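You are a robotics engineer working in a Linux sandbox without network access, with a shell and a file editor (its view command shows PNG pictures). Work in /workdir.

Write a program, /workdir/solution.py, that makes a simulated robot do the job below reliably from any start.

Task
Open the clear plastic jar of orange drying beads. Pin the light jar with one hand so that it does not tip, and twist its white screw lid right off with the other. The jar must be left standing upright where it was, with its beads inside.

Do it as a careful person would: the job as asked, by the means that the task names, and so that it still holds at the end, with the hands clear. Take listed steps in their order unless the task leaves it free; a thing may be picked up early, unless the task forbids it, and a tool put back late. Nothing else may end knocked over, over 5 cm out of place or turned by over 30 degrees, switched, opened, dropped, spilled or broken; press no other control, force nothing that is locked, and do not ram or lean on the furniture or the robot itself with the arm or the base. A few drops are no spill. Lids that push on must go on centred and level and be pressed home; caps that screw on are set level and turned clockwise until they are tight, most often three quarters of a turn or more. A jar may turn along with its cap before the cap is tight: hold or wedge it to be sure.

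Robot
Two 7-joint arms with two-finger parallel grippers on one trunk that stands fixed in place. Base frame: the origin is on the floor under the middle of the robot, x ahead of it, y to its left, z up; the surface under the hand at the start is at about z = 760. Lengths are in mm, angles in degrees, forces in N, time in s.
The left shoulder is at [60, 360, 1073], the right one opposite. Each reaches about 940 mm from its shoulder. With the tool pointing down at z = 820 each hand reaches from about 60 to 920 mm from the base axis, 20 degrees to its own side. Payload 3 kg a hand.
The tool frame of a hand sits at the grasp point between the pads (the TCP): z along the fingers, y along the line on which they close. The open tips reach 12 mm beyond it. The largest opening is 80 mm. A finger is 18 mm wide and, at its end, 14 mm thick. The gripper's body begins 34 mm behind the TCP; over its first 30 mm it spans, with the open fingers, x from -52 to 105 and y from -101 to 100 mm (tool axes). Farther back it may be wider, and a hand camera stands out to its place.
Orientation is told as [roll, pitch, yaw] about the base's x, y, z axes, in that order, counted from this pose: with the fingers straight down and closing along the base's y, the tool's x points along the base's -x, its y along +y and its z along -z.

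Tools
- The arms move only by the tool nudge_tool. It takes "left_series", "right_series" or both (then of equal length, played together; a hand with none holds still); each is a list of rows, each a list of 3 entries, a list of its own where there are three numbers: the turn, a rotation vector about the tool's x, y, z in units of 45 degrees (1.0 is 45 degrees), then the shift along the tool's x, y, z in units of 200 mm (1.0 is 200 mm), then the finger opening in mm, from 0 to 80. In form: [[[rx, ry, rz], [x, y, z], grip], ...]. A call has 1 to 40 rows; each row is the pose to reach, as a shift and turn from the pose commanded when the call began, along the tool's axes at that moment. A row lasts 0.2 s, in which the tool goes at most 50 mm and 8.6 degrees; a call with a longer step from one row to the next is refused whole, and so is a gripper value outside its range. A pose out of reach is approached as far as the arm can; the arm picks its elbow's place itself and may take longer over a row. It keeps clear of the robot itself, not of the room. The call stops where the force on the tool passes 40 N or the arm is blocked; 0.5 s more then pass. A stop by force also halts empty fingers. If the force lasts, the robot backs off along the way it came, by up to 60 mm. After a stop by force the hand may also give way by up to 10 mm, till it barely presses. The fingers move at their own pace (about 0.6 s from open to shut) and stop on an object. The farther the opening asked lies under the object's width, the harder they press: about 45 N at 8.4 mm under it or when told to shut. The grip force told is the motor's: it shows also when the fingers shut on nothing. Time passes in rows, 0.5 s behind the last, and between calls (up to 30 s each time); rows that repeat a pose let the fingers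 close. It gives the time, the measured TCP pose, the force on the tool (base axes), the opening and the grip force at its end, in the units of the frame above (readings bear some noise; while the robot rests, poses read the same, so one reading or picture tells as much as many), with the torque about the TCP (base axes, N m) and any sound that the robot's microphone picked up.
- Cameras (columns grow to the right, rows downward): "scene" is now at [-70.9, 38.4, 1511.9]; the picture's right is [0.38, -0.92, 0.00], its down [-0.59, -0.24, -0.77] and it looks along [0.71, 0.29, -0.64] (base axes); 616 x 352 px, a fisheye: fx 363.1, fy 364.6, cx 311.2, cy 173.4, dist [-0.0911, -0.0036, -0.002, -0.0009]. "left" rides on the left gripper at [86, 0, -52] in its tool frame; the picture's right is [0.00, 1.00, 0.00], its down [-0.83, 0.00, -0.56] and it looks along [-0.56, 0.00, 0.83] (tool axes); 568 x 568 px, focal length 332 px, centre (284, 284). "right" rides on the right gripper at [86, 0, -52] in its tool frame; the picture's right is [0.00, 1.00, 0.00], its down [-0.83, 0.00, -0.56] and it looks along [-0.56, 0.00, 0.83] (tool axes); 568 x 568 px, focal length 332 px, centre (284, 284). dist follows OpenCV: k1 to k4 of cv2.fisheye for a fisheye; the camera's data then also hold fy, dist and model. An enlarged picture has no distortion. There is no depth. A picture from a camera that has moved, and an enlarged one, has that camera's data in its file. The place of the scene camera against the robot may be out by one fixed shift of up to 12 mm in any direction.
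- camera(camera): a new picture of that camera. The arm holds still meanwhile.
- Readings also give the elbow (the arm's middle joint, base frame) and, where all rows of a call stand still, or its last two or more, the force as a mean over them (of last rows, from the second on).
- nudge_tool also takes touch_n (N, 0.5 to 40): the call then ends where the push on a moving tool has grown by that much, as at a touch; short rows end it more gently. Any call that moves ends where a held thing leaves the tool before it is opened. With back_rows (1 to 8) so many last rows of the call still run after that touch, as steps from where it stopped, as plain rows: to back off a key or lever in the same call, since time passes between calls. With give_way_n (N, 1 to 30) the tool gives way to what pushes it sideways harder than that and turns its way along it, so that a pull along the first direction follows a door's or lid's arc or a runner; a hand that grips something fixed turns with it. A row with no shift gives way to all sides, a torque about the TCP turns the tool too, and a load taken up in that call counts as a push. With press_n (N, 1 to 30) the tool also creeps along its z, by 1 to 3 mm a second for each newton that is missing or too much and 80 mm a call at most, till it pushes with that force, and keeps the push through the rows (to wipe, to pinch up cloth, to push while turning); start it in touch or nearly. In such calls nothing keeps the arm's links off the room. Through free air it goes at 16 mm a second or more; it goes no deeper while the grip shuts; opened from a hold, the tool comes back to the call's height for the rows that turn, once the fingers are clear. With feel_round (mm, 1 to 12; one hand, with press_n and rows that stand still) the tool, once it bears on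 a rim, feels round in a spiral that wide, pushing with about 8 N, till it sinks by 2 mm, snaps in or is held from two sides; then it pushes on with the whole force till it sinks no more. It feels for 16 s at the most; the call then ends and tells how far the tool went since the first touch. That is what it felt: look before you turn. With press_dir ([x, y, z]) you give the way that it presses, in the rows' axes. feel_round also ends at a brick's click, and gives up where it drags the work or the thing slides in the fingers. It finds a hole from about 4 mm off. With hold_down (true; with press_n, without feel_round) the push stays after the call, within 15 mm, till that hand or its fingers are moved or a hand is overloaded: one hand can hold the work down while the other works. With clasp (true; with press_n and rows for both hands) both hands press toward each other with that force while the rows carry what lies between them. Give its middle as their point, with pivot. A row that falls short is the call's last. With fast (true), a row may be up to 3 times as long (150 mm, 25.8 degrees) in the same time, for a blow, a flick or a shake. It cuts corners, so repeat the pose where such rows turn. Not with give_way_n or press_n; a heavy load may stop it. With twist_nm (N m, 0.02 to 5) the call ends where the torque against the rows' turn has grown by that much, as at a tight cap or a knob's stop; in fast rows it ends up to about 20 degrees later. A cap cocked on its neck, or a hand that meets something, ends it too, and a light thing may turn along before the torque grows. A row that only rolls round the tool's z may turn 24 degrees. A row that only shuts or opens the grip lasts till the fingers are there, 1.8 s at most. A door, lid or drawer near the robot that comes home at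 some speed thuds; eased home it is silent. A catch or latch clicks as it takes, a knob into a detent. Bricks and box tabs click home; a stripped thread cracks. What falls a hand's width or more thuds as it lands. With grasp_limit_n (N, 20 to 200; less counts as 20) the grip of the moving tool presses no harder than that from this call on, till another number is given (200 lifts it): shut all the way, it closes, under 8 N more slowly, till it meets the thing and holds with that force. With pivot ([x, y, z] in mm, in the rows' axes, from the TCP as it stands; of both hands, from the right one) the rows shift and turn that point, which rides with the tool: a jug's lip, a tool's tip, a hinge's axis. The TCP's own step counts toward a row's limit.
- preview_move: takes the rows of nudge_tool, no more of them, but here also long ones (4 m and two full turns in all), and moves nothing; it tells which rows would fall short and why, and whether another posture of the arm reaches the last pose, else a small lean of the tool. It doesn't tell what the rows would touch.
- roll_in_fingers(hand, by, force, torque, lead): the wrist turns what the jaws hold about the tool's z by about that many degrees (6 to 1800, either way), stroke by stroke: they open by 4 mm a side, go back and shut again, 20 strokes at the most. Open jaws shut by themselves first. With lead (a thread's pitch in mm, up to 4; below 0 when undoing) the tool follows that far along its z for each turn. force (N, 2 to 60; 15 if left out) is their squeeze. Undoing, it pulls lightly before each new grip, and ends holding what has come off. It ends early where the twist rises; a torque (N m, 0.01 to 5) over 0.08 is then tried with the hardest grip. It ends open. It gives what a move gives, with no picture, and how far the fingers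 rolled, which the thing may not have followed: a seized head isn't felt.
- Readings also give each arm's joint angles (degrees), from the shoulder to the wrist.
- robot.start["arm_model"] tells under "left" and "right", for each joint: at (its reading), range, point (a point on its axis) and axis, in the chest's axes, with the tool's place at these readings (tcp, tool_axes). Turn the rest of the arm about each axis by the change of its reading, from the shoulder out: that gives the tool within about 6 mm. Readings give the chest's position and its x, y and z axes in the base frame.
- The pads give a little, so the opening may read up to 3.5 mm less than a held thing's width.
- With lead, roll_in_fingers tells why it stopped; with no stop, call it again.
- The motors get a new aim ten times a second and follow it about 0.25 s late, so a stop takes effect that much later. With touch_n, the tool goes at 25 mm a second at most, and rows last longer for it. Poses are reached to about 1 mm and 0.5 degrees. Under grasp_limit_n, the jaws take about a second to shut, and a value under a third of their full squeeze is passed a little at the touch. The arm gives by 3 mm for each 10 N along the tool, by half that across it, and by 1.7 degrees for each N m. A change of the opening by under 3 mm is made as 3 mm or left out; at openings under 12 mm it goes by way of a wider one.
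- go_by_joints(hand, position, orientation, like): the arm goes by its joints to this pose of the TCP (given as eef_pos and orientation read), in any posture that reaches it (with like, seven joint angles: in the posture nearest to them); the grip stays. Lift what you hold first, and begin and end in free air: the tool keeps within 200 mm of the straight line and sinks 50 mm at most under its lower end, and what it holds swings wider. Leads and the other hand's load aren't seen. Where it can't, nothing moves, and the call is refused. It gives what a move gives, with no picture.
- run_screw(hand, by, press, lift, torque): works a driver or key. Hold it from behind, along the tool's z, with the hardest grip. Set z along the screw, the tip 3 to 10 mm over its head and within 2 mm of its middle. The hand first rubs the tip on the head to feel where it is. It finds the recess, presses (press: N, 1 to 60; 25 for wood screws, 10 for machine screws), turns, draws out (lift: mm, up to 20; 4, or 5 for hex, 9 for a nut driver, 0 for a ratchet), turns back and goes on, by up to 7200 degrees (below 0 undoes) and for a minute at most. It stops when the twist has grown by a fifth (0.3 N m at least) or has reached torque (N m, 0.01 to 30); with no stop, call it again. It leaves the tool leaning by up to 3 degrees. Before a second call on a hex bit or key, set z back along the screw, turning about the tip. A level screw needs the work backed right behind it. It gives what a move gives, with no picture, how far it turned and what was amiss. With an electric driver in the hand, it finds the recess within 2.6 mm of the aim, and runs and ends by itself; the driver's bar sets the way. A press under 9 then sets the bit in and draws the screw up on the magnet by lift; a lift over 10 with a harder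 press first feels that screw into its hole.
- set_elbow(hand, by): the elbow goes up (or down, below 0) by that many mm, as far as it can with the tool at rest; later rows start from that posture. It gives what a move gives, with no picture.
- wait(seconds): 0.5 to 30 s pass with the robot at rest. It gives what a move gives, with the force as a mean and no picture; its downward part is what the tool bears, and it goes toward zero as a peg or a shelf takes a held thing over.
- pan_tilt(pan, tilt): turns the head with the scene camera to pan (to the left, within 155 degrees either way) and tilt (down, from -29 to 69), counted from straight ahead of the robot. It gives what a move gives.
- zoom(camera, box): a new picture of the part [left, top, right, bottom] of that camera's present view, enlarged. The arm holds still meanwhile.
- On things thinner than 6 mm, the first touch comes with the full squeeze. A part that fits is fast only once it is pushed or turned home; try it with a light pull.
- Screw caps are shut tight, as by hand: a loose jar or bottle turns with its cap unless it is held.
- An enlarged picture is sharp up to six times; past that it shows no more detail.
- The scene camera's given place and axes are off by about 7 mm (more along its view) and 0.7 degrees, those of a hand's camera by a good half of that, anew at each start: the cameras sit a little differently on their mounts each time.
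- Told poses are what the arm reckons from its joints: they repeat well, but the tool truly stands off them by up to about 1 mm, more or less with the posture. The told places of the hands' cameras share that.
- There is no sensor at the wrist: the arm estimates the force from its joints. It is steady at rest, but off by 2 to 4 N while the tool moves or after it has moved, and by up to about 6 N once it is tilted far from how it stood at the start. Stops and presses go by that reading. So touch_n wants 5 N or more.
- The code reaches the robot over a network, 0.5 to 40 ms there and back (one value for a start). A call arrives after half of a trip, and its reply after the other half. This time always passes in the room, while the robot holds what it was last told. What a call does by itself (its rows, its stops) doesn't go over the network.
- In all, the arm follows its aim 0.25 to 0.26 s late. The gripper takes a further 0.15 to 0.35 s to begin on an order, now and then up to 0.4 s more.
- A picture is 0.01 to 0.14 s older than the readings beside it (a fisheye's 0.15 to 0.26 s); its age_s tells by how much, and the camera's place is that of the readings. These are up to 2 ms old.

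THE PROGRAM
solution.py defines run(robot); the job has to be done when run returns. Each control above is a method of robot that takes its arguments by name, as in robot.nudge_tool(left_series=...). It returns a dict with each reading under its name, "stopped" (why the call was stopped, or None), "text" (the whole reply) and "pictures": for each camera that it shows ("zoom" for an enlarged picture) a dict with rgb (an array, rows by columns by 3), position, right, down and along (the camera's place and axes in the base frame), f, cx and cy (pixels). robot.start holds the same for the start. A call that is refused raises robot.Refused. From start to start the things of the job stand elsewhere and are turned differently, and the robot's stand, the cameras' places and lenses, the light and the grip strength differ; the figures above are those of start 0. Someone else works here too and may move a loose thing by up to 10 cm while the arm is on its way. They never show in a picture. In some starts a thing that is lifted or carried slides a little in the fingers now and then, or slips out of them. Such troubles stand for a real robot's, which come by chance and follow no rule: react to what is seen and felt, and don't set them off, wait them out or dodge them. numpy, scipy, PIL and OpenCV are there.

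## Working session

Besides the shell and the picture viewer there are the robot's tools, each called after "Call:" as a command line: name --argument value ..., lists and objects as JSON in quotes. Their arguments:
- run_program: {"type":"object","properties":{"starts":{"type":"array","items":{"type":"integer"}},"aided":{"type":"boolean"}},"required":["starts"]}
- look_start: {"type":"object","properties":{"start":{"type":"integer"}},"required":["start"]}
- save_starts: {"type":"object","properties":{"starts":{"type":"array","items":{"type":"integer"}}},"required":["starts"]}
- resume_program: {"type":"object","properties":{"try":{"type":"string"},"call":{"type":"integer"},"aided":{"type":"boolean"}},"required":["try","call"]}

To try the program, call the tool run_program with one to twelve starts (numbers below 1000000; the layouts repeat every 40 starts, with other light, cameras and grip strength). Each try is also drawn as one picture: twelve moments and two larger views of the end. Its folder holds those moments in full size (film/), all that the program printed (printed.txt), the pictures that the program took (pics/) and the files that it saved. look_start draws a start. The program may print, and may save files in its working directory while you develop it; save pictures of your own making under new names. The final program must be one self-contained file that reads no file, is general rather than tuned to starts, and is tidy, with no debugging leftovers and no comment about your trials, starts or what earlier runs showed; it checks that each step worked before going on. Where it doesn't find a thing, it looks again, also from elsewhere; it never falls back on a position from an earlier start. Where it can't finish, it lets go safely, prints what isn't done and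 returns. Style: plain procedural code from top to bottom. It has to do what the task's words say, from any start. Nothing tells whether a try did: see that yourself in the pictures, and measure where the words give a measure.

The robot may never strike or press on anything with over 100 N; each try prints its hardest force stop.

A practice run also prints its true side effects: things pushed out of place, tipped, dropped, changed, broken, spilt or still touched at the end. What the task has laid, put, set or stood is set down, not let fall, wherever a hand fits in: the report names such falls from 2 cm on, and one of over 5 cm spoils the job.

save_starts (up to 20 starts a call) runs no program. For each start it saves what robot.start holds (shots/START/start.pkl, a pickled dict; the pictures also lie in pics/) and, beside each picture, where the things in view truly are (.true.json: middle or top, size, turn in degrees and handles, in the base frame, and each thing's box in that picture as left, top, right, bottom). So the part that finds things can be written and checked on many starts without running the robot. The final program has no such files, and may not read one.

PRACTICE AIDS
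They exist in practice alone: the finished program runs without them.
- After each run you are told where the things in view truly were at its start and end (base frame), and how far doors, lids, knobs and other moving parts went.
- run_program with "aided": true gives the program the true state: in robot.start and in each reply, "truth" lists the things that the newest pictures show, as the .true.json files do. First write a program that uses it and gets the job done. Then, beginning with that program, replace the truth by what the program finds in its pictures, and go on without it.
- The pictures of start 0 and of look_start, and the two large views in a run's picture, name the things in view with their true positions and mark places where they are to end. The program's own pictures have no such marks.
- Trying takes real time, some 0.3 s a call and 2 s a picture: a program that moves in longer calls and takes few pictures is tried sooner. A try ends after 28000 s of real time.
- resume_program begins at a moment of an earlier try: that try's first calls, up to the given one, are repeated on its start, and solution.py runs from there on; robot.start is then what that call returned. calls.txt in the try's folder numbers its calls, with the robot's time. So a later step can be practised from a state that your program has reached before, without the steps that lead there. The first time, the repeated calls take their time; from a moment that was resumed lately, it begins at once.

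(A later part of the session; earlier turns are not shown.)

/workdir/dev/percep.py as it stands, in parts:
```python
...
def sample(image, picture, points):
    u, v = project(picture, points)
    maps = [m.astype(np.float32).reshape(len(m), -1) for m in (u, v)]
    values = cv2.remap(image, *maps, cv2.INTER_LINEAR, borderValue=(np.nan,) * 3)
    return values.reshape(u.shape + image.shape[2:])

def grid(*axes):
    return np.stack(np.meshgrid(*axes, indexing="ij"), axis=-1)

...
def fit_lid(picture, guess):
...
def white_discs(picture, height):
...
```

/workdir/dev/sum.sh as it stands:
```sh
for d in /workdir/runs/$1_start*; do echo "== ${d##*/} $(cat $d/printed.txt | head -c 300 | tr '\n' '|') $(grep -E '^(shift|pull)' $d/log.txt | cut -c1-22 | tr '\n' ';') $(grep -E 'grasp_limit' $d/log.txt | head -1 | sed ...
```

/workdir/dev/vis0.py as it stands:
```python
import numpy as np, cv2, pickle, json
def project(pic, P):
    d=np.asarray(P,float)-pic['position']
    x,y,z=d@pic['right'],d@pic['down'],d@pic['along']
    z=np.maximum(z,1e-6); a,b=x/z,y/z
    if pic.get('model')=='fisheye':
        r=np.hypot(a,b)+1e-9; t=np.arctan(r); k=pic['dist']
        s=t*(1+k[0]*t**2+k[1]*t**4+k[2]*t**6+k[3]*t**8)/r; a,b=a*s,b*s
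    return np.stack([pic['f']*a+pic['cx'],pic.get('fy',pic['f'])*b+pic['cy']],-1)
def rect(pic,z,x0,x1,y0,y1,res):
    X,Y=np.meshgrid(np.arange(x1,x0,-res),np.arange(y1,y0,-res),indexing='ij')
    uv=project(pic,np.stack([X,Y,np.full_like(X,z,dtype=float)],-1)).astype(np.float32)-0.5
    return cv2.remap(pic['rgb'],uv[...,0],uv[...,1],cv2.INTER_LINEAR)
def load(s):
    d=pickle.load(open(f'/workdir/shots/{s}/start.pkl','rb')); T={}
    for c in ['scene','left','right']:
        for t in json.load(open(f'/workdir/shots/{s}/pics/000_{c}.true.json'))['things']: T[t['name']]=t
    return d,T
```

Call:
run_program --starts '[119,42,43,44,47,48,52,53,54,55,56,58]'

```text
start 119: the program ran to its end; ended at 94 s after 47 calls; force stops 0; side effects: none; picture: runs/010_start119/film.png
truly, at the start (base frame, mm): desiccant jar middle [578.0, -100.0, 814.0], turned -114.0 degrees; lid middle [578.0, -100.0, 864.0], turned -114.0 degrees; dryer start key middle [802.0, 257.0, 793.0], slid to -0.0 (shut 0.0, open 2.0); printed bracket middle [795.0, 40.0, 778.0], turned -66.0 degrees; test cube middle [810.0, 158.0, 770.0], turned -39.0 degrees; test cube middle [810.0, 110.0, 770.0], turned -56.0 degrees; left hot end fan middle [876.0, -250.0, 970.0], turned to 0.0 degrees (shut 0.0, open 360.0); dryer dial middle [797.0, 309.0, 793.0], turned to 0.0 degrees (shut 0.0, open 120.0); white filament middle [913.0, -333.0, 1228.0]; front left levelling wheel middle [890.0, -363.0, 875.0], turned to 0.0 degrees (shut -1080.0, open 1080.0); printer start button middle [879.0, -300.0, 869.0], slid to -0.0 (shut 0.0, open 2.0); menu knob middle [879.0, -300.0, 865.0], turned to 0.0 degrees (shut 0.0, open 280.0); failed print middle [875.0, 160.0, 767.0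], turned -90.0 degrees; left print head middle [920.0, -250.0, 980.0], slid to 0.0 (shut 0.0, open 290.0); dryer lid middle [952.0, 290.0, 949.0], turned to -0.0 degrees (shut 0.0, open 128.0); front right levelling wheel middle [890.0, -535.0, 875.0], turned to 0.0 degrees (shut -1080.0, open 1080.0)
truly, at the end (base frame, mm): desiccant jar middle [578.0, -100.0, 814.0], turned -113.0 degrees; spool scale tare button middle [794.0, 430.0, 779.0], slid to -0.0 (shut 0.0, open 2.0); dryer dial middle [797.0, 309.0, 793.0], turned to 0.0 degrees (shut 0.0, open 120.0); left hot end fan middle [876.0, -250.0, 970.0], turned to 0.0 degrees (shut 0.0, open 360.0)
truly, parts that move: dryer start key slides from 0 (shut) to 2 (open) mm: -0 at the start, -0 to -0 on the way, -0 at the end; left hot end fan turns from 0 (shut) to 360 (open) degrees: 0 at the start, 0 to 0 on the way, 0 at the end; dryer dial turns from 0 (shut) to 120 (open) degrees: 0 at the start, 0 to 0 on the way, 0 at the end; front left levelling wheel turns from -1080 (shut) to 1080 (open) degrees: 0 at the start, 0 to 0 on the way, 0 at the end; printer start button slides from 0 (shut) to 2 (open) mm: -0 at the start, -0 to -0 on the way, -0 at the end; menu knob turns from 0 (shut) to 280 (open) degrees: 0 at the start, 0 to 0 on the way, 0 at the end; left print head slides from 0 (shut) to 290 (open) mm: 0 at the start, 0 to 0 on the way, 0 at the end; dryer lid turns from 0 (shut) to 128 (open) degrees: -0 at the start, -0 to -0 on the way, -0 at the end

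start 42: the program ran to its end; ended at 90 s after 47 calls; force stops 0; side effects: none; picture: runs/010_start42/film.png
truly, at the start (base frame, mm): desiccant jar middle [680.0, 49.0, 814.0], turned -54.0 degrees; lid middle [680.0, 49.0, 864.0], turned -54.0 degrees; left hot end fan middle [876.0, -200.0, 970.0], turned to 0.0 degrees (shut 0.0, open 360.0); dryer start key middle [802.0, 307.0, 793.0], slid to -0.0 (shut 0.0, open 2.0); printer start button middle [879.0, -250.0, 869.0], slid to -0.0 (shut 0.0, open 2.0); dryer dial middle [797.0, 359.0, 793.0], turned to 0.0 degrees (shut 0.0, open 120.0); menu knob middle [879.0, -250.0, 865.0], turned to 0.0 degrees (shut 0.0, open 280.0); left print head middle [920.0, -200.0, 980.0], slid to 0.0 (shut 0.0, open 290.0); front left levelling wheel middle [890.0, -313.0, 875.0], turned to 0.0 degrees (shut -1080.0, open 1080.0); test cube middle [810.0, 208.0, 770.0], turned -39.0 degrees
truly, at the end (base frame, mm): desiccant jar middle [681.0, 47.0, 814.0], turned -48.0 degrees; dryer dial middle [797.0, 359.0, 793.0], turned to 0.0 degrees (shut 0.0, open 120.0); dryer start key middle [802.0, 307.0, 793.0], slid to -0.0 (shut 0.0, open 2.0); spool scale tare button middle [794.0, 480.0, 779.0], slid to -0.0 (shut 0.0, open 2.0)
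truly, parts that move: left hot end fan turns from 0 (shut) to 360 (open) degrees: 0 at the start, 0 to 0 on the way, 0 at the end; dryer start key slides from 0 (shut) to 2 (open) mm: -0 at the start, -0 to -0 on the way, -0 at the end; printer start button slides from 0 (shut) to 2 (open) mm: -0 at the start, -0 to -0 on the way, -0 at the end; dryer dial turns from 0 (shut) to 120 (open) degrees: 0 at the start, 0 to 0 on the way, 0 at the end; menu knob turns from 0 (shut) to 280 (open) degrees: 0 at the start, 0 to 0 on the way, 0 at the end; left print head slides from 0 (shut) to 290 (open) mm: 0 at the start, 0 to 0 on the way, 0 at the end; front left levelling wheel turns from -1080 (shut) to 1080 (open) degrees: 0 at the start, 0 to 0 on the way, 0 at the end; spool scale tare button slides from 0 (shut) to 2 (open) mm: -0 at the start, -0 to -0 on the way, -0 at the end

start 43: the program ran to its end; ended at 92 s after 47 calls; force stops 0; side effects: none; picture: runs/010_start43/film.png
truly, at the start (base frame, mm): desiccant jar middle [616.0, 15.0, 814.0], turned 104.0 degrees; lid middle [616.0, 15.0, 864.0], turned 104.0 degrees; dryer start key middle [852.0, 257.0, 793.0], slid to -0.0 (shut 0.0, open 2.0); dryer dial middle [847.0, 309.0, 793.0], turned to 0.0 degrees (shut 0.0, open 120.0); test cube middle [860.0, 158.0, 770.0], turned -39.0 degrees; printer start button middle [929.0, -300.0, 869.0], slid to -0.0 (shut 0.0, open 2.0); menu knob middle [929.0, -300.0, 865.0], turned to 0.0 degrees (shut 0.0, open 280.0); test cube middle [860.0, 110.0, 770.0], turned -56.0 degrees; left print head middle [970.0, -250.0, 980.0], slid to 0.0 (shut 0.0, open 290.0); printed bracket middle [845.0, 40.0, 778.0], turned -66.0 degrees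; front left levelling wheel middle [940.0, -363.0, 875.0], turned to 0.0 degrees (shut -1080.0, open 1080.0); light bar switch middle [942.0, -282.0, 803.0], turned to 13.0 degrees (shut -13.0, open 13.0); failed print middle [925.0, 160.0, 767.0], turned -90.0 degrees
truly, at the end (base frame, mm): desiccant jar middle [615.0, 14.0, 814.0], turned 103.0 degrees
truly, parts that move: dryer start key slides from 0 (shut) to 2 (open) mm: -0 at the start, -0 to -0 on the way, -0 at the end; dryer dial turns from 0 (shut) to 120 (open) degrees: 0 at the start, 0 to 0 on the way, 0 at the end; printer start button slides from 0 (shut) to 2 (open) mm: -0 at the start, -0 to -0 on the way, -0 at the end; menu knob turns from 0 (shut) to 280 (open) degrees: 0 at the start, 0 to 0 on the way, 0 at the end; left print head slides from 0 (shut) to 290 (open) mm: 0 at the start, 0 to 0 on the way, 0 at the end; front left levelling wheel turns from -1080 (shut) to 1080 (open) degrees: 0 at the start, 0 to 0 on the way, 0 at the end; light bar switch turns from -13 (shut) to 13 (open) degrees: 13 at the start, 13 to 13 on the way, 13 at the end; spool scale tare button slides from 0 (shut) to 2 (open) mm: -0 at the start, -0 to -0 on the way, -0 at the end

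start 44: the program ran to its end; ended at 93 s after 47 calls; force stops 0; side effects: none; picture: runs/010_start44/film.png
truly, at the start (base frame, mm): desiccant jar middle [651.0, 38.0, 814.0], turned 156.0 degrees; lid middle [651.0, 38.0, 864.0], turned 156.0 degrees; dryer dial middle [847.0, 309.0, 793.0], turned to 0.0 degrees (shut 0.0, open 120.0); dryer start key middle [852.0, 257.0, 793.0], slid to -0.0 (shut 0.0, open 2.0)
truly, at the end (base frame, mm): desiccant jar middle [651.0, 36.0, 814.0], turned 159.0 degrees
truly, parts that move: dryer dial turns from 0 (shut) to 120 (open) degrees: 0 at the start, 0 to 0 on the way, 0 at the end; dryer start key slides from 0 (shut) to 2 (open) mm: -0 at the start, -0 to -0 on the way, -0 at the end; dryer lid turns from 0 (shut) to 128 (open) degrees: -0 at the start, -0 to -0 on the way, -0 at the end; spool scale tare button slides from 0 (shut) to 2 (open) mm: -0 at the start, -0 to -0 on the way, -0 at the end; left hot end fan turns from 0 (shut) to 360 (open) degrees: 0 at the start, 0 to 0 on the way, 0 at the end; light bar switch turns from -13 (shut) to 13 (open) degrees: 13 at the start, 13 to 13 on the way, 13 at the end; menu knob turns from 0 (shut) to 280 (open) degrees: 0 at the start, 0 to 0 on the way, 0 at the end; printer start button slides from 0 (shut) to 2 (open) mm: -0 at the start, -0 to -0 on the way, -0 at the end

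start 47: the program ran to its end; ended at 94 s after 47 calls; force stops 0; side effects: none; picture: runs/010_start47/film.png
truly, at the start (base frame, mm): desiccant jar middle [603.0, -49.0, 814.0], turned 70.0 degrees; lid middle [603.0, -49.0, 864.0], turned 70.0 degrees
truly, at the end (base frame, mm): desiccant jar middle [603.0, -49.0, 814.0], turned 70.0 degrees
truly, parts that move: left hot end fan turns from 0 (shut) to 360 (open) degrees: 0 at the start, 0 to 0 on the way, 0 at the end; printer start button slides from 0 (shut) to 2 (open) mm: -0 at the start, -0 to -0 on the way, -0 at the end; menu knob turns from 0 (shut) to 280 (open) degrees: 0 at the start, 0 to 0 on the way, 0 at the end; left print head slides from 0 (shut) to 290 (open) mm: 0 at the start, 0 to 0 on the way, 0 at the end; white feed tension screw turns from -1440 (shut) to 1080 (open) degrees: 0 at the start, 0 to 0 on the way, 0 at the end; white feed release lever turns from 0 (shut) to 18 (open) degrees: -0 at the start, -0 to -0 on the way, -0 at the end; light bar switch turns from -13 (shut) to 13 (open) degrees: 13 at the start, 13 to 13 on the way, 13 at the end; front left levelling wheel turns from -1080 (shut) to 1080 (open) degrees: 0 at the start, 0 to 0 on the way, 0 at the end

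start 48: the program ran to its end; ended at 93 s after 47 calls; force stops 0; side effects: none; picture: runs/010_start48/film.png
truly, at the start (base frame, mm): desiccant jar middle [635.0, 16.0, 814.0], turned 98.0 degrees; lid middle [635.0, 16.0, 864.0], turned 98.0 degrees; dryer start key middle [902.0, 257.0, 793.0], slid to -0.0 (shut 0.0, open 2.0); dryer dial middle [897.0, 309.0, 793.0], turned to 0.0 degrees (shut 0.0, open 120.0); left hot end fan middle [976.0, -250.0, 970.0], turned to 0.0 degrees (shut 0.0, open 360.0)
truly, at the end (base frame, mm): desiccant jar middle [635.0, 16.0, 814.0], turned 98.0 degrees
truly, parts that move: dryer start key slides from 0 (shut) to 2 (open) mm: -0 at the start, -0 to -0 on the way, -0 at the end; dryer dial turns from 0 (shut) to 120 (open) degrees: 0 at the start, 0 to 0 on the way, 0 at the end; left hot end fan turns from 0 (shut) to 360 (open) degrees: 0 at the start, 0 to 0 on the way, 0 at the end; printer start button slides from 0 (shut) to 2 (open) mm: -0 at the start, -0 to -0 on the way, -0 at the end; menu knob turns from 0 (shut) to 280 (open) degrees: 0 at the start, 0 to 0 on the way, 0 at the end; light bar switch turns from -13 (shut) to 13 (open) degrees: 13 at the start, 13 to 13 on the way, 13 at the end; left print head slides from 0 (shut) to 290 (open) mm: 0 at the start, 0 to 0 on the way, 0 at the end; white feed tension screw turns from -1440 (shut) to 1080 (open) degrees: 0 at the start, 0 to 0 on the way, 0 at the end

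start 52: the program ran to its end; ended at 125 s after 70 calls; force stops 0; side effects: none; picture: runs/010_start52/film.png
truly, at the start (base frame, mm): desiccant jar middle [780.0, -52.0, 814.0], turned -117.0 degrees; dryer start key middle [852.0, 307.0, 793.0], slid to -0.0 (shut 0.0, open 2.0); lid middle [780.0, -52.0, 864.0], turned -117.0 degrees; dryer dial middle [847.0, 359.0, 793.0], turned to 0.0 degrees (shut 0.0, open 120.0); test cube middle [860.0, 208.0, 770.0], turned -39.0 degrees; test cube middle [860.0, 160.0, 770.0], turned -56.0 degrees; printed bracket middle [845.0, 90.0, 778.0], turned -66.0 degrees; dryer lid middle [1002.0, 340.0, 949.0], turned to -0.0 degrees (shut 0.0, open 128.0); left hot end fan middle [927.0, -200.0, 970.0], turned to 0.0 degrees (shut 0.0, open 360.0); failed print middle [925.0, 210.0, 767.0], turned -90.0 degrees
truly, at the end (base frame, mm): desiccant jar middle [780.0, -52.0, 814.0], turned -118.0 degrees
truly, parts that move: dryer start key slides from 0 (shut) to 2 (open) mm: -0 at the start, -0 to -0 on the way, -0 at the end; dryer dial turns from 0 (shut) to 120 (open) degrees: 0 at the start, 0 to 0 on the way, 0 at the end; dryer lid turns from 0 (shut) to 128 (open) degrees: -0 at the start, -0 to -0 on the way, -0 at the end; left hot end fan turns from 0 (shut) to 360 (open) degrees: 0 at the start, 0 to 0 on the way, 0 at the end; white feed tension screw turns from -1440 (shut) to 1080 (open) degrees: 0 at the start, 0 to 0 on the way, 0 at the end; left print head slides from 0 (shut) to 290 (open) mm: 0 at the start, 0 to 0 on the way, 0 at the end; white feed release lever turns from 0 (shut) to 18 (open) degrees: -0 at the start, -0 to -0 on the way, -0 at the end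; printer start button slides from 0 (shut) to 2 (open) mm: -0 at the start, -0 to -0 on the way, -0 at the end

start 53: the program ran to its end; ended at 24 s after 15 calls; force stops 0; side effects: bead jar is still touched; picture: runs/010_start53/film.png
truly, at the start (base frame, mm): desiccant jar middle [698.0, -22.0, 814.0], turned -164.0 degrees; lid middle [698.0, -22.0, 864.0], turned -164.0 degrees; left hot end fan middle [976.0, -250.0, 970.0], turned to 0.0 degrees (shut 0.0, open 360.0); white filament middle [1013.0, -333.0, 1228.0]; dryer start key middle [902.0, 257.0, 793.0], slid to -0.0 (shut 0.0, open 2.0); printer start button middle [979.0, -300.0, 869.0], slid to -0.0 (shut 0.0, open 2.0); menu knob middle [979.0, -300.0, 865.0], turned to 0.0 degrees (shut 0.0, open 280.0); left print head middle [1020.0, -250.0, 980.0], slid to 0.0 (shut 0.0, open 290.0)
truly, at the end (base frame, mm): desiccant jar middle [698.0, -23.0, 814.0], turned -164.0 degrees; lid middle [698.0, -23.0, 864.0], turned -164.0 degrees; printed bracket middle [895.0, 40.0, 778.0], turned -66.0 degrees; test cube middle [910.0, 110.0, 770.0], turned -56.0 degrees; test cube middle [910.0, 158.0, 770.0], turned -39.0 degrees; failed print middle [990.0, 95.0, 767.0], turned -90.0 degrees; dryer start key middle [902.0, 257.0, 793.0], slid to -0.0 (shut 0.0, open 2.0); failed print middle [975.0, 160.0, 767.0], turned -90.0 degrees; left hot end fan middle [976.0, -250.0, 970.0], turned to 0.0 degrees (shut 0.0, open 360.0); dryer dial middle [897.0, 309.0, 793.0], turned to 0.0 degrees (shut 0.0, open 120.0); white feed tension screw middle [1025.0, -219.0, 1036.0], turned to 0.0 degrees (shut -1440.0, open 1080.0); light bar switch middle [992.0, -282.0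, 803.0], turned to 13.0 degrees (shut -13.0, open 13.0); white feed release lever middle [1025.0, -232.0, 1034.0], turned to -0.0 degrees (shut 0.0, open 18.0); menu knob middle [979.0, -300.0, 865.0], turned to 0.0 degrees (shut 0.0, open 280.0); printer start button middle [979.0, -300.0, 869.0], slid to -0.0 (shut 0.0, open 2.0); left print head middle [1020.0, -250.0, 980.0], slid to 0.0 (shut 0.0, open 290.0)
truly, parts that move: left hot end fan turns from 0 (shut) to 360 (open) degrees: 0 at the start, 0 to 0 on the way, 0 at the end; dryer start key slides from 0 (shut) to 2 (open) mm: -0 at the start, -0 to -0 on the way, -0 at the end; printer start button slides from 0 (shut) to 2 (open) mm: -0 at the start, -0 to -0 on the way, -0 at the end; menu knob turns from 0 (shut) to 280 (open) degrees: 0 at the start, 0 to 0 on the way, 0 at the end; left print head slides from 0 (shut) to 290 (open) mm: 0 at the start, 0 to 0 on the way, 0 at the end; white feed tension screw turns from -1440 (shut) to 1080 (open) degrees: 0 at the start, 0 to 0 on the way, 0 at the end; white feed release lever turns from 0 (shut) to 18 (open) degrees: -0 at the start, -0 to -0 on the way, -0 at the end; light bar switch turns from -13 (shut) to 13 (open) degrees: 13 at the start, 13 to 13 on the way, 13 at the end
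TROUBLE the left hand did not get to its place (out of reach)

start 54: the program ran to its end; ended at 92 s after 47 calls; force stops 0; side effects: none; picture: runs/010_start54/film.png
truly, at the start (base frame, mm): desiccant jar middle [665.0, 21.0, 814.0], turned -100.0 degrees; lid middle [665.0, 21.0, 864.0], turned -100.0 degrees; left hot end fan middle [926.0, -250.0, 970.0], turned to 0.0 degrees (shut 0.0, open 360.0); dryer start key middle [852.0, 257.0, 793.0], slid to -0.0 (shut 0.0, open 2.0); dryer dial middle [847.0, 309.0, 793.0], turned to 0.0 degrees (shut 0.0, open 120.0); left print head middle [970.0, -250.0, 980.0], slid to 0.0 (shut 0.0, open 290.0); printer start button middle [929.0, -300.0, 869.0], slid to -0.0 (shut 0.0, open 2.0); menu knob middle [929.0, -300.0, 865.0], turned to 0.0 degrees (shut 0.0, open 280.0); test cube middle [860.0, 158.0, 770.0], turned -39.0 degrees; test cube middle [860.0, 110.0, 770.0], turned -56.0 degrees; printed bracket middle [845.0, 40.0, 778.0], turned -66.0 degrees
truly, at the end (base frame, mm): desiccant jar middle [665.0, 20.0, 814.0], turned -100.0 degrees
truly, parts that move: left hot end fan turns from 0 (shut) to 360 (open) degrees: 0 at the start, 0 to 0 on the way, 0 at the end; dryer start key slides from 0 (shut) to 2 (open) mm: -0 at the start, -0 to -0 on the way, -0 at the end; dryer dial turns from 0 (shut) to 120 (open) degrees: 0 at the start, 0 to 0 on the way, 0 at the end; left print head slides from 0 (shut) to 290 (open) mm: 0 at the start, 0 to 0 on the way, 0 at the end; printer start button slides from 0 (shut) to 2 (open) mm: -0 at the start, -0 to -0 on the way, -0 at the end; menu knob turns from 0 (shut) to 280 (open) degrees: 0 at the start, 0 to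 0 on the way, 0 at the end; spool scale tare button slides from 0 (shut) to 2 (open) mm: -0 at the start, -0 to -0 on the way, -0 at the end; dryer lid turns from 0 (shut) to 128 (open) degrees: -0 at the start, -0 to -0 on the way, -0 at the end

start 55: the program ran to its end; ended at 101 s after 52 calls; force stops 0; side effects: none; picture: runs/010_start55/film.png
truly, at the start (base frame, mm): desiccant jar middle [700.0, 43.0, 814.0], turned 139.0 degrees; lid middle [700.0, 43.0, 864.0], turned 139.0 degrees; left hot end fan middle [926.0, -250.0, 970.0], turned to 0.0 degrees (shut 0.0, open 360.0); dryer dial middle [847.0, 309.0, 793.0], turned to 0.0 degrees (shut 0.0, open 120.0); dryer start key middle [852.0, 257.0, 793.0], slid to -0.0 (shut 0.0, open 2.0); white feed release lever middle [975.0, -232.0, 1034.0], turned to -0.0 degrees (shut 0.0, open 18.0); left print head middle [970.0, -250.0, 980.0], slid to 0.0 (shut 0.0, open 290.0)
truly, at the end (base frame, mm): desiccant jar middle [696.0, 42.0, 814.0], turned 140.0 degrees
truly, parts that move: left hot end fan turns from 0 (shut) to 360 (open) degrees: 0 at the start, 0 to 0 on the way, 0 at the end; dryer dial turns from 0 (shut) to 120 (open) degrees: 0 at the start, 0 to 0 on the way, 0 at the end; dryer start key slides from 0 (shut) to 2 (open) mm: -0 at the start, -0 to -0 on the way, -0 at the end; white feed release lever turns from 0 (shut) to 18 (open) degrees: -0 at the start, -0 to -0 on the way, -0 at the end; left print head slides from 0 (shut) to 290 (open) mm: 0 at the start, 0 to 0 on the way, 0 at the end; dryer lid turns from 0 (shut) to 128 (open) degrees: -0 at the start, -0 to -0 on the way, -0 at the end; spool scale tare button slides from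 0 (shut) to 2 (open) mm: -0 at the start, -0 to -0 on the way, -0 at the end; light bar switch turns from -13 (shut) to 13 (open) degrees: 13 at the start, 13 to 13 on the way, 13 at the end

start 56: the program ran to its end; ended at 93 s after 47 calls; force stops 0; side effects: none; picture: runs/010_start56/film.png
truly, at the start (base frame, mm): desiccant jar middle [597.0, -162.0, 814.0], turned 106.0 degrees; lid middle [597.0, -162.0, 864.0], turned 106.0 degrees; printed bracket middle [795.0, -10.0, 778.0], turned -66.0 degrees; test cube middle [810.0, 60.0, 770.0], turned -56.0 degrees; test cube middle [810.0, 108.0, 770.0], turned -39.0 degrees; dryer start key middle [802.0, 207.0, 793.0], slid to -0.0 (shut 0.0, open 2.0); dryer dial middle [797.0, 259.0, 793.0], turned to 0.0 degrees (shut 0.0, open 120.0)
truly, at the end (base frame, mm): desiccant jar middle [596.0, -162.0, 814.0], turned 106.0 degrees; left hot end fan middle [876.0, -300.0, 970.0], turned to 0.0 degrees (shut 0.0, open 360.0); spool scale tare button middle [794.0, 380.0, 779.0], slid to -0.0 (shut 0.0, open 2.0)
truly, parts that move: dryer start key slides from 0 (shut) to 2 (open) mm: -0 at the start, -0 to -0 on the way, -0 at the end; dryer dial turns from 0 (shut) to 120 (open) degrees: 0 at the start, 0 to 0 on the way, 0 at the end; spool scale tare button slides from 0 (shut) to 2 (open) mm: -0 at the start, -0 to -0 on the way, -0 at the end; left hot end fan turns from 0 (shut) to 360 (open) degrees: 0 at the start, 0 to 0 on the way, 0 at the end; printer start button slides from 0 (shut) to 2 (open) mm: -0 at the start, -0 to -0 on the way, -0 at the end; menu knob turns from 0 (shut) to 280 (open) degrees: 0 at the start, 0 to 0 on the way, 0 at the end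; left print head slides from 0 (shut) to 290 (open) mm: 0 at the start, 0 to 0 on the way, 0 at the end; white feed release lever turns from 0 (shut) to 18 (open) degrees: -0 at the start, -0 to -0 on the way, -0 at the end

start 58: the program ran to its end; ended at 94 s after 47 calls; force stops 0; side effects: none; picture: runs/010_start58/film.png
truly, at the start (base frame, mm): desiccant jar middle [629.0, -18.0, 814.0], turned 19.0 degrees; lid middle [629.0, -18.0, 864.0], turned 19.0 degrees; dryer dial middle [897.0, 309.0, 793.0], turned to 0.0 degrees (shut 0.0, open 120.0); dryer start key middle [902.0, 257.0, 793.0], slid to -0.0 (shut 0.0, open 2.0); spool scale tare button middle [894.0, 430.0, 779.0], slid to -0.0 (shut 0.0, open 2.0); test cube middle [910.0, 158.0, 770.0], turned -39.0 degrees
truly, at the end (base frame, mm): desiccant jar middle [629.0, -18.0, 814.0], turned 19.0 degrees
truly, parts that move: dryer dial turns from 0 (shut) to 120 (open) degrees: 0 at the start, 0 to 0 on the way, 0 at the end; dryer start key slides from 0 (shut) to 2 (open) mm: -0 at the start, -0 to -0 on the way, -0 at the end; spool scale tare button slides from 0 (shut) to 2 (open) mm: -0 at the start, -0 to -0 on the way, -0 at the end; left hot end fan turns from 0 (shut) to 360 (open) degrees: 0 at the start, 0 to 0 on the way, 0 at the end; printer start button slides from 0 (shut) to 2 (open) mm: -0 at the start, -0 to -0 on the way, -0 at the end; menu knob turns from 0 (shut) to 280 (open) degrees: 0 at the start, 0 to 0 on the way, 0 at the end; light bar switch turns from -13 (shut) to 13 (open) degrees: 13 at the start, 13 to 13 on the way, 13 at the end; white feed tension screw turns from -1440 (shut) to 1080 (open) degrees: 0 at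 the start, 0 to 0 on the way, 0 at the end
```

```bash
cd /workdir; bash dev/sum.sh 010; tail -12 runs/010_start53/log.txt | cut -c1-330; tail -22 runs/010_start53/log.txt | grep -i -E "short|reach|posture" | cut -c1-600; grep -E "held|pull|load" runs/010_start55/log.txt | cut -c1-150
```

```text
== 010_start119  pull [ 2.3 -2.1 -1.7] ; 66.7 41.1 touches: 775.1 
== 010_start42  pull [-0.1  1.5 -1.3] ; 66.0 43.5 touches: 775.0 
== 010_start43  pull [0.5 0.4 0. ] [ 0; 65.9 35.8 touches: 775.0 
== 010_start44  pull [-1.1  2.3 -0.7] ; 65.8 43.0 touches: 775.6 
== 010_start47  pull [-0.7 -0.8  0. ] ; 66.6 45.1 touches: 774.8 
== 010_start48  pull [-0.5 -0.4 -0.2] ; 65.1 44.8 touches: 775.0 
== 010_start52  shift [-50.  20.];pull [ 0.  -0.2  1.7] ; 66.6 41.9 touches: 775.2 
== 010_start53 TROUBLE the left hand did not get to its place (out of reach)|  65.1 36.8 touches: 
== 010_start54  pull [0.7 1.1 0.7] [-0; 66.6 45.5 touches: 774.8 
== 010_start55  pull [-0.6  0.   0.1] ; 65.8 45.3 touches: 775.2 
== 010_start56  pull [ 0.8 -0.7 -0.6] ; 66.0 44.2 touches: 775.7 
== 010_start58  pull [-0.2  0.2  0.2] ; 65.3 42.5 touches: 775.0 
left_ft_torque: [0.04, 0.19, -0.08]
left_grip_width: 79.9
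left_finger_force: 0.0
left_joint angles: [17.3, 68.7, 5.9, 24.2, 20.9, 100.8, -113.7]
left_elbow: [367.1, 255.0, 1111.0]
left hand out of reach, approached as far as the arm can: row 18 (row 18: the arm is stretched; short by 15.0 mm and 4.0 degrees)
right_eef_pos: [697.5, -28.9, 821.6]
right_orientation: [10.4, 88.0, -107.0]
right_ft_force: [1.2, -0.6, 1.2]
right_ft_torque: [-0.07, -0.31, 0.23]
right_grip_width: 65.1

TROUBLE the left hand did not get to its place (out of reach) time: 23.4
left hand out of reach, approached as far as the arm can: row 18 (row 18: the arm is stretched; short by 15.0 mm and 4.0 degrees)
held [699.1  43.3] 118.65981803978346 [np.float64(248.65981803978343), np.float64(280.65981803978343), np.float64(312.65981803978343)]
load 64.0 [ 2.  -1.6 -1.5]
load 128.0 [ 0.6  0.  -0.5]
load 192.0 [-3.4  0.9 -0.8]
load 256.0 [ 1.3 -0.5 -0.1]
load 320.0 [0.5 0.9 0.1]
pull [-0.6  0.   0.1] [0.5 0.2 0. ]
```

View /workdir/runs/010_start53/film.png

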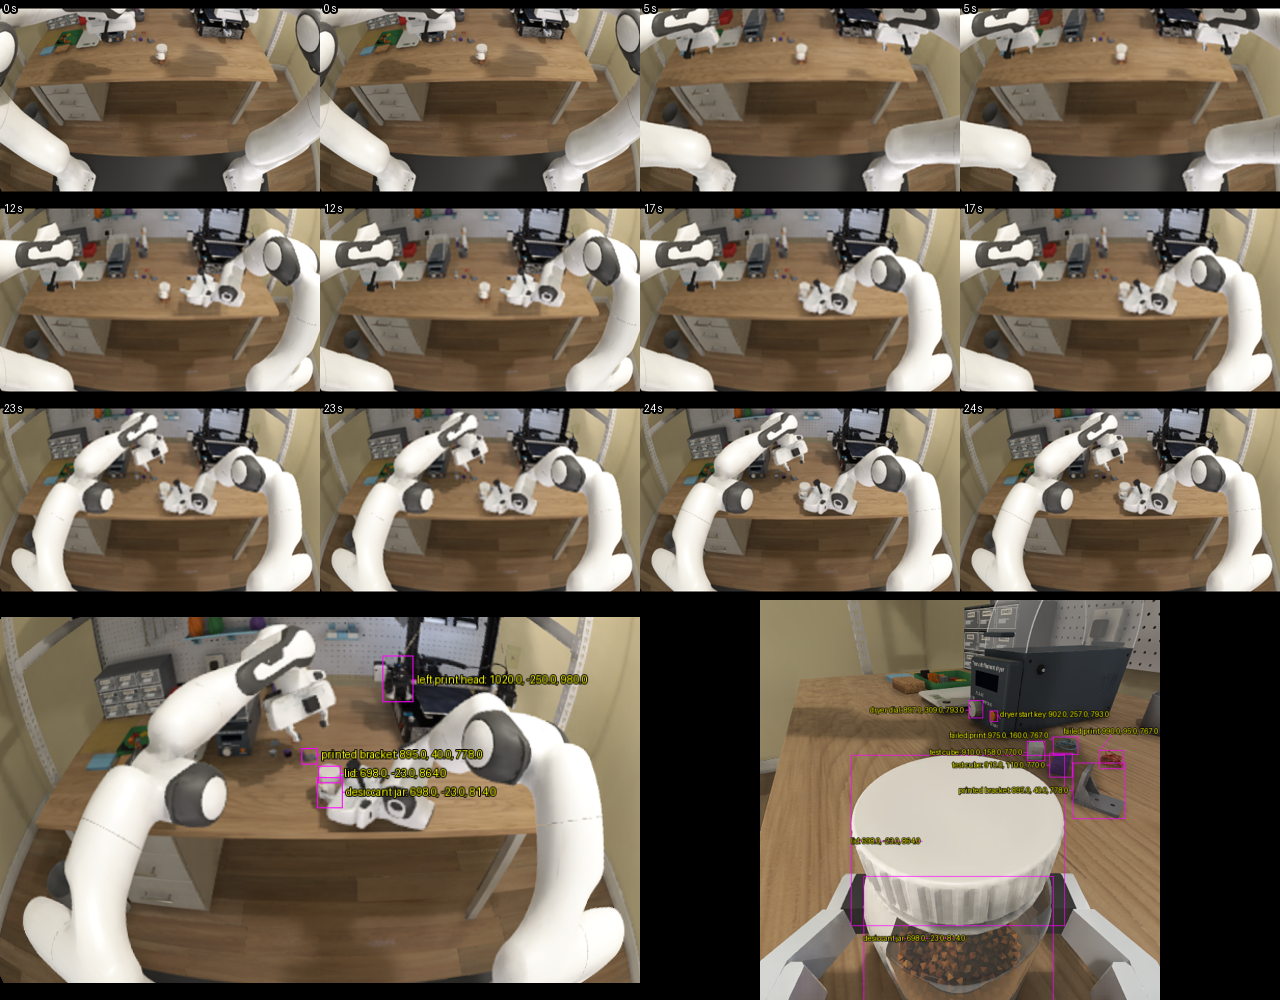

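```bash
cd /workdir; grep -A12 -E '^shift' runs/009_start65/log.txt | grep -vE '^(mount|jar)' | cut -c1-125; grep -B1 '^shift' runs/009_start65/log.txt | head -1 | cut -c1-125;  grep -B2 -A1 "116.4" runs/009_start49/log.txt | cut -c1-125; sed -n 9,16p runs/009_start65/calls.txt | tr '\n' ';'
cp solution.py dev/v1.py
cat > solution.py <<'E'
def run(robot):
    print(robot.start["text"][:400])
    robot.camera(camera="right")
    robot.camera(camera="left")
    robot.zoom(camera="scene", box=[290,90,390,190])
E
```

```text
shift [-100.   70.]
   23.0 right 2 {} [768.3, -200.6, 826.1] w 65.5 31.8 F [-2.2, 1.1, -6.0] | other F [-0.4, -0.3, -0.2] 0.09 80.1 
   26.1 right 13 {} [668.8, -130.8, 826.6] w 65.8 33.1 F [-0.4, 1.6, -3.0] | other F [-0.7, -0.2, 0.1] 0.1 80.1 
   27.3 right 4 {'touch_n': 6} [668.7, -130.7, 826.5] w 65.5 32.6 F [-0.4, 1.5, -2.6] | other F [-0.7, -0.2, 0.1] 0.11 80.1 s
   28.6 right 3 {} [668.7, -130.7, 826.5] w 79.6 0.1 F [-0.5, 1.5, -2.8] | other F [-0.6, -0.1, 0.1] 0.11 80.1 
   30.6 right 7 {} [601.7, -230.2, 940.4] w 79.6 0.0 F [-0.3, 1.6, -3.5] | other F [-1.0, -0.5, 1.2] 0.18 80.1 
fit [ 670.5 -128.3  872.7] 0.56 [ 671.5 -126.7]
   32.2 right 4 {} [637.7, -177.6, 872.5] w 79.6 0.1 F [-1.4, 1.7, -3.0] | other F [-0.9, -0.2, 1.8] 0.16 80.1 
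fit [ 670.8 -127.2  871.6] 0.72 [ 671.3 -126.5]
   22.0 right 3 {'grasp_limit_n': 35} [768.1, -200.2, 821.2] w 65.5 32.0 F [-2.2, 1.3, -3.9] | other F [-0.5, -0.3, -0.2] 0.0
   112.7 right 2 {} [718.4, -45.5, 826.2] w 67.1 31.8 F [5.2, -4.3, -1.2] | other F [0.8, -0.6, 1.1] 0.13 80.0 
   115.0 right 9 {} [798.6, -75.1, 827.7] w 67.1 32.6 F [4.3, -2.9, 3.0] | other F [0.6, -0.6, 1.1] 0.13 80.0 
   116.4 right 5 {'touch_n': 6} [798.9, -75.1, 827.7] w 67.1 32.8 F [4.1, -2.8, 0.4] | other F [0.1, -0.4, 1.6] 0.07 80.0 sto
   117.7 right 3 {} [798.9, -75.4, 827.4] w 80.0 0.2 F [4.0, -3.8, -0.7] | other F [0.1, -0.3, 1.5] 0.07 80.0 
9 16.4 s nudge_tool;10 16.4 s camera;11 20.2 s nudge_tool;12 22.0 s nudge_tool;13 23.0 s nudge_tool;14 26.1 s nudge_tool;15 27.3 s nudge_tool;16 28.6 s nudge_tool;
```

Call:
resume_program --try "runs/009_start65" --call 14 --aided true

```text
start 65: the program ran to its end; ended at 26 s after 3 calls; force stops 0; side effects: bead jar is still touched; picture: runs/011_start65/film.png
truly, at the start (base frame, mm): desiccant jar middle [772.0, -196.0, 814.0], turned -30.0 degrees; lid middle [772.0, -196.0, 864.0], turned -30.0 degrees; printed bracket middle [845.0, 40.0, 778.0], turned -66.0 degrees; test cube middle [860.0, 110.0, 770.0], turned -56.0 degrees; test cube middle [860.0, 158.0, 770.0], turned -39.0 degrees; dryer start key middle [852.0, 257.0, 793.0], slid to -0.0 (shut 0.0, open 2.0); left hot end fan middle [927.0, -250.0, 970.0], turned to 0.0 degrees (shut 0.0, open 360.0); failed print middle [940.0, 95.0, 767.0], turned -90.0 degrees; failed print middle [925.0, 160.0, 767.0], turned -90.0 degrees; dryer dial middle [847.0, 309.0, 793.0], turned to 0.0 degrees (shut 0.0, open 120.0)
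truly, at the end (base frame, mm): desiccant jar middle [672.0, -126.0, 814.0], turned -22.0 degrees; lid middle [672.0, -127.0, 864.0], turned -22.0 degrees; printed bracket middle [845.0, 40.0, 778.0], turned -66.0 degrees; test cube middle [860.0, 110.0, 770.0], turned -56.0 degrees; printer power switch middle [982.0, -282.0, 803.0], turned to 13.0 degrees (shut -13.0, open 13.0); test cube middle [860.0, 158.0, 770.0], turned -39.0 degrees; failed print middle [940.0, 95.0, 767.0], turned -90.0 degrees; left print head middle [971.0, -250.0, 980.0], slid to 0.0 (shut 0.0, open 290.0); failed print middle [925.0, 160.0, 767.0], turned -90.0 degrees; dryer start key middle [852.0, 257.0, 793.0], slid to -0.0 (shut 0.0, open 2.0); left head cable middle [1021.0, -299.0, 1041.0]
truly, parts that move: dryer start key slides from 0 (shut) to 2 (open) mm: -0 at the start, -0 to -0 on the way, -0 at the end; left hot end fan turns from 0 (shut) to 360 (open) degrees: 0 at the start, 0 to 0 on the way, 0 at the end; dryer dial turns from 0 (shut) to 120 (open) degrees: 0 at the start, 0 to 0 on the way, 0 at the end; printer start button slides from 0 (shut) to 2 (open) mm: -0 at the start, -0 to -0 on the way, -0 at the end; left print head slides from 0 (shut) to 290 (open) mm: 0 at the start, 0 to 0 on the way, 0 at the end; menu knob turns from 0 (shut) to 280 (open) degrees: 0 at the start, 0 to 0 on the way, 0 at the end; front left levelling wheel turns from -1080 (shut) to 1080 (open) degrees: 0 at the start, 0 to 0 on the way, 0 at the end; light bar switch turns from -13 (shut) to 13 (open) degrees: 13 at the start, 13 to 13 on the way, 13 at the end
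time: 26.1
left_eef_pos: [469.7, 400.0, 1069.4]
left_orientation: [-0.1, 0.1, 0.1]
left_ft_force: [-0.7, -0.2, 0.1]
left_ft_torque: [0.1, -0.03, 0.1]
left_grip_width: 80.1
left_finger_force: 0.0
left_joint angles: [8.0, -24.1, -12.8, 143.2, -5.9, 60.6, -0.6]
left_elbow: [7.0, 385.9, 1394.1]
right_eef_pos: [669.0, -130.8, 827.0]
right_orientation: [1.2, 88.0, -122.9]
right_ft_force: [-0.4, 1.6, -3.
```

```bash
cd /workdir; grep -nE "left 7|touch_n': 6|touch_n': 10" runs/008_start0/log.txt | cut -c1-100; sed -n 33,39p runs/008_start0/calls.txt
python - <<'E'
s=open('/workdir/dev/v1.py').read()
s+='''

def run(robot):
    readings.update(robot.start)
    print(pose_of("left")[0])
    set_grip(robot, "left", OPEN)
    print(readings["text"][-300:])
    withdraw(robot, "left")
    withdraw(robot, "right")
    print([(round(float(s), 2), p) for s, p in white_discs(head_picture(robot), TABLE_Z + LID_HEIGHT)[:3]])
'''
open('/workdir/solution.py','w').write(s)
E
```

```text
12:   17.1 right 8 {'touch_n': 10} [582.1, -4.9, 820.5] w 80.0 0.0 F [-2.4, 0.2, 2.0] | other F [-0.
37:   68.6 left 4 {'touch_n': 10} [583.5, 1.9, 894.3] w 56.2 31.0 F [-0.4, -2.3, -1.0] | other F [-2
38:   70.5 left 7 {} [623.9, 121.5, 894.6] w 56.2 30.9 F [-0.5, -1.5, -0.8] | other F [-3.5, 0.0, 2.
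40:   75.4 left 16 {'touch_n': 6} [623.3, 121.8, 775.5] w 56.2 30.8 F [-1.8, -1.6, 1.2] | other F [-
33 70.5 s nudge_tool
34 72.0 s nudge_tool
35 75.4 s nudge_tool
36 76.9 s nudge_tool
37 78.6 s nudge_tool
38 80.1 s nudge_tool
39 83.1 s go_by_joints
```

Call:
resume_program --try "runs/008_start0" --call 33

```text
start 0: the program ran to its end; ended at 88 s after 11 calls; force stops 0; side effects: none; picture: runs/012_start0/film.png
truly, at the start (base frame, mm): desiccant jar middle [585.0, 2.0, 814.0], turned -20.0 degrees; lid middle [585.0, 2.0, 864.0], turned -20.0 degrees; left hot end fan middle [926.0, -200.0, 970.0], turned to 0.0 degrees (shut 0.0, open 360.0); printer start button middle [929.0, -250.0, 869.0], slid to -0.0 (shut 0.0, open 2.0); menu knob middle [929.0, -250.0, 865.0], turned to 0.0 degrees (shut 0.0, open 280.0); front left levelling wheel middle [940.0, -313.0, 875.0], turned to 0.0 degrees (shut -1080.0, open 1080.0); left print head middle [970.0, -200.0, 980.0], slid to 0.0 (shut 0.0, open 290.0); light bar switch middle [942.0, -232.0, 803.0], turned to 13.0 degrees (shut -13.0, open 13.0); white filament middle [963.0, -283.0, 1228.0]; left head cable middle [1021.0, -249.0, 1041.0]; dryer start key middle [852.0, 307.0, 793.0], slid to -0.0 (shut 0.0, open 2.0); dryer dial middle [847.0, 359.0, 793.0], turned to 0.0 degrees (shut 0.0, open 120.0); test cube middle [860.0, 208.0, 770.0], turned -39.0 degrees
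truly, at the end (base frame, mm): desiccant jar middle [585.0, 2.0, 814.0], turned -19.0 degrees; lid middle [649.0, 141.0, 767.0], turned -89.0 degrees
truly, parts that move: left hot end fan turns from 0 (shut) to 360 (open) degrees: 0 at the start, 0 to 0 on the way, 0 at the end; printer start button slides from 0 (shut) to 2 (open) mm: -0 at the start, -0 to -0 on the way, -0 at the end; menu knob turns from 0 (shut) to 280 (open) degrees: 0 at the start, 0 to 0 on the way, 0 at the end; front left levelling wheel turns from -1080 (shut) to 1080 (open) degrees: 0 at the start, 0 to 0 on the way, 0 at the end; left print head slides from 0 (shut) to 290 (open) mm: 0 at the start, 0 to 0 on the way, 0 at the end; light bar switch turns from -13 (shut) to 13 (open) degrees: 13 at the start, 13 to 13 on the way, 13 at the end; dryer start key slides from 0 (shut) to 2 (open) mm: -0 at the start, -0 to -0 on the way, -0 at the end; dryer dial turns from 0 (shut) to 120 (open) degrees: 0 at the start, 0 to 0 on the way, 0 at the end
[623.8 121.7 894.8]
t_joint angles: [6.5, 42.9, 15.1, 120.1, 124.6, 69.0, 8.6]
right_elbow: [329.0, -308.0, 1250.1]
left joints allow a turn about the tool's z of: [170.0, -230.0]
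chest position: [-0.1, -0.1, 1073.1]
chest axes: [[1.0, 0.0, 0.0], [0.0, 1.0, 0.0], [0.0, 0.0, 1.0]]
head pan, tilt: [0.1, 43.9]
heard: thud
[(0.94, array([656., 138.])), (0.67, array([420., 412.])), (0.49, array([618.,  -8.]))]
```

```bash
cd /workdir/dev; cat > data.py <<'E'
import json,glob,re,cv2,numpy as np,pickle,os,warnings
warnings.simplefilter('ignore')
import vis0
def pic(f):
    j=json.load(open(f[:-4]+'.json')); j={k:(np.array(v) if isinstance(v,list) else v) for k,v in j.items()}; j['rgb']=cv2.imread(f)[...,::-1].copy(); return j
TRUTH={s:np.array(vis0.load(s)[1]['desiccant jar']['centre'][:2]) for s in range(40)}
def hand_items(pattern):
    out=[]
    for d in sorted(sum((glob.glob('/workdir/runs/'+p) for p in pattern),[])):
        s=int(d.split('start')[1]); log=open(d+'/log.txt').read()
        if 'TROUBLE' in log: continue
        mounts=[np.array([float(x) for x in m.split()]) for m in re.findall(r'^mount \[(.*)\]',log,re.M)]
        fs=[f for f in sorted(glob.glob(d+'/pics/*t.png')) if '/000_' not in f]
        for i,(f,m) in enumerate(zip(fs,mounts)):
            p=pic(f); x=-.83*p['down']-.56*p['along']; z=-.56*p['down']+.83*p['along']
            p['position']=p['position']+np.column_stack([x,p['right'],z])@m
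            kind='open' if i==len(fs)-1 else ('look','near','look2','near2')[i]
            out.append((s,kind,p,TRUTH[s%40],f))
    return out
E
cat > t7.py <<'E'
from data import *
import v1
from v1 import *
np.set_printoptions(suppress=True,precision=1,linewidth=200)
last={}
v1.note=lambda *a: last.update(a=a)
items=hand_items(['008*','009*','010*'])
def fit_beads(picture,guess,r_in=28,r_out=37,thr=0.06):
    colours=against_wood(picture)
    red=np.clip((colours[...,0]-colours[...,1])/0.12,0,1)
    toward=np.arctan2(*(picture["position"][:2]-guess)[::-1])
    angles=toward+np.radians(np.linspace(-100,100,21))
    arc=np.column_stack([np.cos(angles),np.sin(angles),0*angles])
    inside=np.vstack([r_in*arc[2:-2]+h*UP for h in (5,10,15)])
    outside=np.vstack([r*arc for r in (r_out,r_out+4)])
    steps=np.arange(-40,41,1.0)
    centres=(np.append(guess,TABLE_Z)+grid(steps,steps,[0])).reshape(-1,1,3)
    score=np.nan_to_num(sample(red,picture,centres+inside)).mean(1)-np.nan_to_num(sample(red,picture,centres+outside)).mean(1)
    return centres[score.argmax(),0,:2],score.max()
E={}
for s,kind,p,t,f in items:
    if kind.endswith('2'): continue
    d=t-p['position'][:2]; d/=np.linalg.norm(d); M=np.array([d,[-d[1],d[0]]])
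    b,q=fit_beads(p,t+[8,-10]); E.setdefault('bead '+kind,[]).append(np.r_[M@(b-t),q*100])
    if kind!='open':
        e=fit_lid(p,find_jar(p),LID_TOP); c=last['a'][1]
        E.setdefault('plane '+kind,[]).append(M@(e-t)); E.setdefault('3d '+kind,[]).append(np.r_[M@(c[:2]-t),c[2]-871])
    else: E.setdefault('none',[]).append([fit_beads(p,t+M.T@[10,110])[1]*100, find_jar(p) is not None])
for k,v in E.items(): v=np.array(v); print(k,len(v),'mean',v.mean(0),'sd',v.std(0),'min',v.min(0),'max',v.max(0))
E
python t7.py
```

```text
Traceback (most recent call last):
  File "/workdir/dev/t7.py", line 7, in <module>
    items=hand_items(['008*','009*','010*'])
  File "/workdir/dev/data.py", line 17, in hand_items
    kind='open' if i==len(fs)-1 else ('look','near','look2','near2')[i]
                                     ~~~~~~~~~~~~~~~~~~~~~~~~~~~~~~~^^^
IndexError: tuple index out of range
```

```bash
cd /workdir/dev; ls ../runs/009_start65/pics/*.png | xargs -n1 basename | tr '\n' ' '; for d in ../runs/0{08,09,10}*; do echo -n "$(grep -c ^mount $d/log.txt)/$(ls $d/pics/*t.png | grep -v /000_ | wc -l) "; done; grep -v '^  ' ../runs/009_start65/log.txt | cut -c1-100 | head -12; sed -n 1,10p ../runs/009_start65/calls.txt | tr '\n' ';'
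```

```text
000_left.png 000_right.png 000_scene.png 004_zoom.png 008_right.png 010_right.png 013_right.png 023_right.png 025_right.png 087_right.png 093_zoom.png 3/3 5/5 3/3 5/5 5/5 5/5 5/5 3/3 3/3 6/6 3/3 5/5 5/5 3/3 3/3 3/3 3/3 3/3 3/3 3/3 5/5 2/4 3/3 3/3 3/3 3/3 jar? [(0.67, [820.0, -206.0])]
survey [ 820. -206.] 538.0 182.5267103741258 right
mount [-1.   1.2 -0.2]
jar? [(0.83, [772.0, -198.0])]
fit [ 771.3 -196.7  872.1] 0.63 [ 771.7 -195.7]
mount [-1.2  1.4 -0.6]
jar? [(0.81, [768.0, -196.0])]
fit [ 770.5 -197.4  872. ] 0.57 [ 771.3 -196.5]
mount [-1.2  1.2 -0.4]
jar? [(0.81, [770.0, -198.0])]
fit [ 771.5 -196.5  871. ] 0.73 [ 771.5 -196.5]
shift [-100.   70.]
1 5.4 s nudge_tool;2 6.9 s pan_tilt;3 6.9 s zoom;4 10.7 s go_by_joints;5 12.0 s nudge_tool;6 12.0 s camera;7 14.0 s nudge_tool;8 14.0 s camera;9 16.4 s nudge_tool;10 16.4 s camera;
```

```bash
cd /workdir/dev; python - <<'E'
s=open('data.py').read()
s=s.replace("kind='open' if i==len(fs)-1 else ('look','near','look2','near2')[i]","kind='open' if i==len(fs)-1 else ('look' if p['position'][2]>995 else 'near')+('2' if len(fs)>4 and i>=len(fs)-3 else '')")
open('data.py','w').write(s)
E
python t7.py
```

```text
bead look 26 mean [ 2.3 -0.5 72.5] sd [2.5 1.9 9.2] min [-1.6 -3.4 51.2] max [ 8.9  3.7 93.9]
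plane look 26 mean [-0.7 -0.4] sd [1.1 0.8] min [-2.5 -1.8] max [2.1 1.3]
3d look 26 mean [-1.3 -0.4  0.6] sd [0.7 0.7 1. ] min [-2.5 -1.8 -1.7] max [0.6 1.3 2.1]
bead near 25 mean [ 0.9  0.2 58.9] sd [2.2 1.8 9.2] min [-2.2 -3.8 41.5] max [ 8.2  4.  78.1]
plane near 25 mean [-0.8 -0.2] sd [0.8 0.5] min [-2.1 -1.3] max [1.6 0.6]
3d near 25 mean [-0.6 -0.2 -0.1] sd [0.5 0.5 0.7] min [-1.5 -1.3 -1.3] max [0.9 0.6 1.3]
bead open 25 mean [ 2.8 -0.4 76.6] sd [2.6 2.2 7.2] min [-1.6 -7.1 61.1] max [ 8.5  2.7 90.1]
none 25 mean [8.3 0. ] sd [2.9 0. ] min [3.6 0. ] max [14.2  0. ]
```

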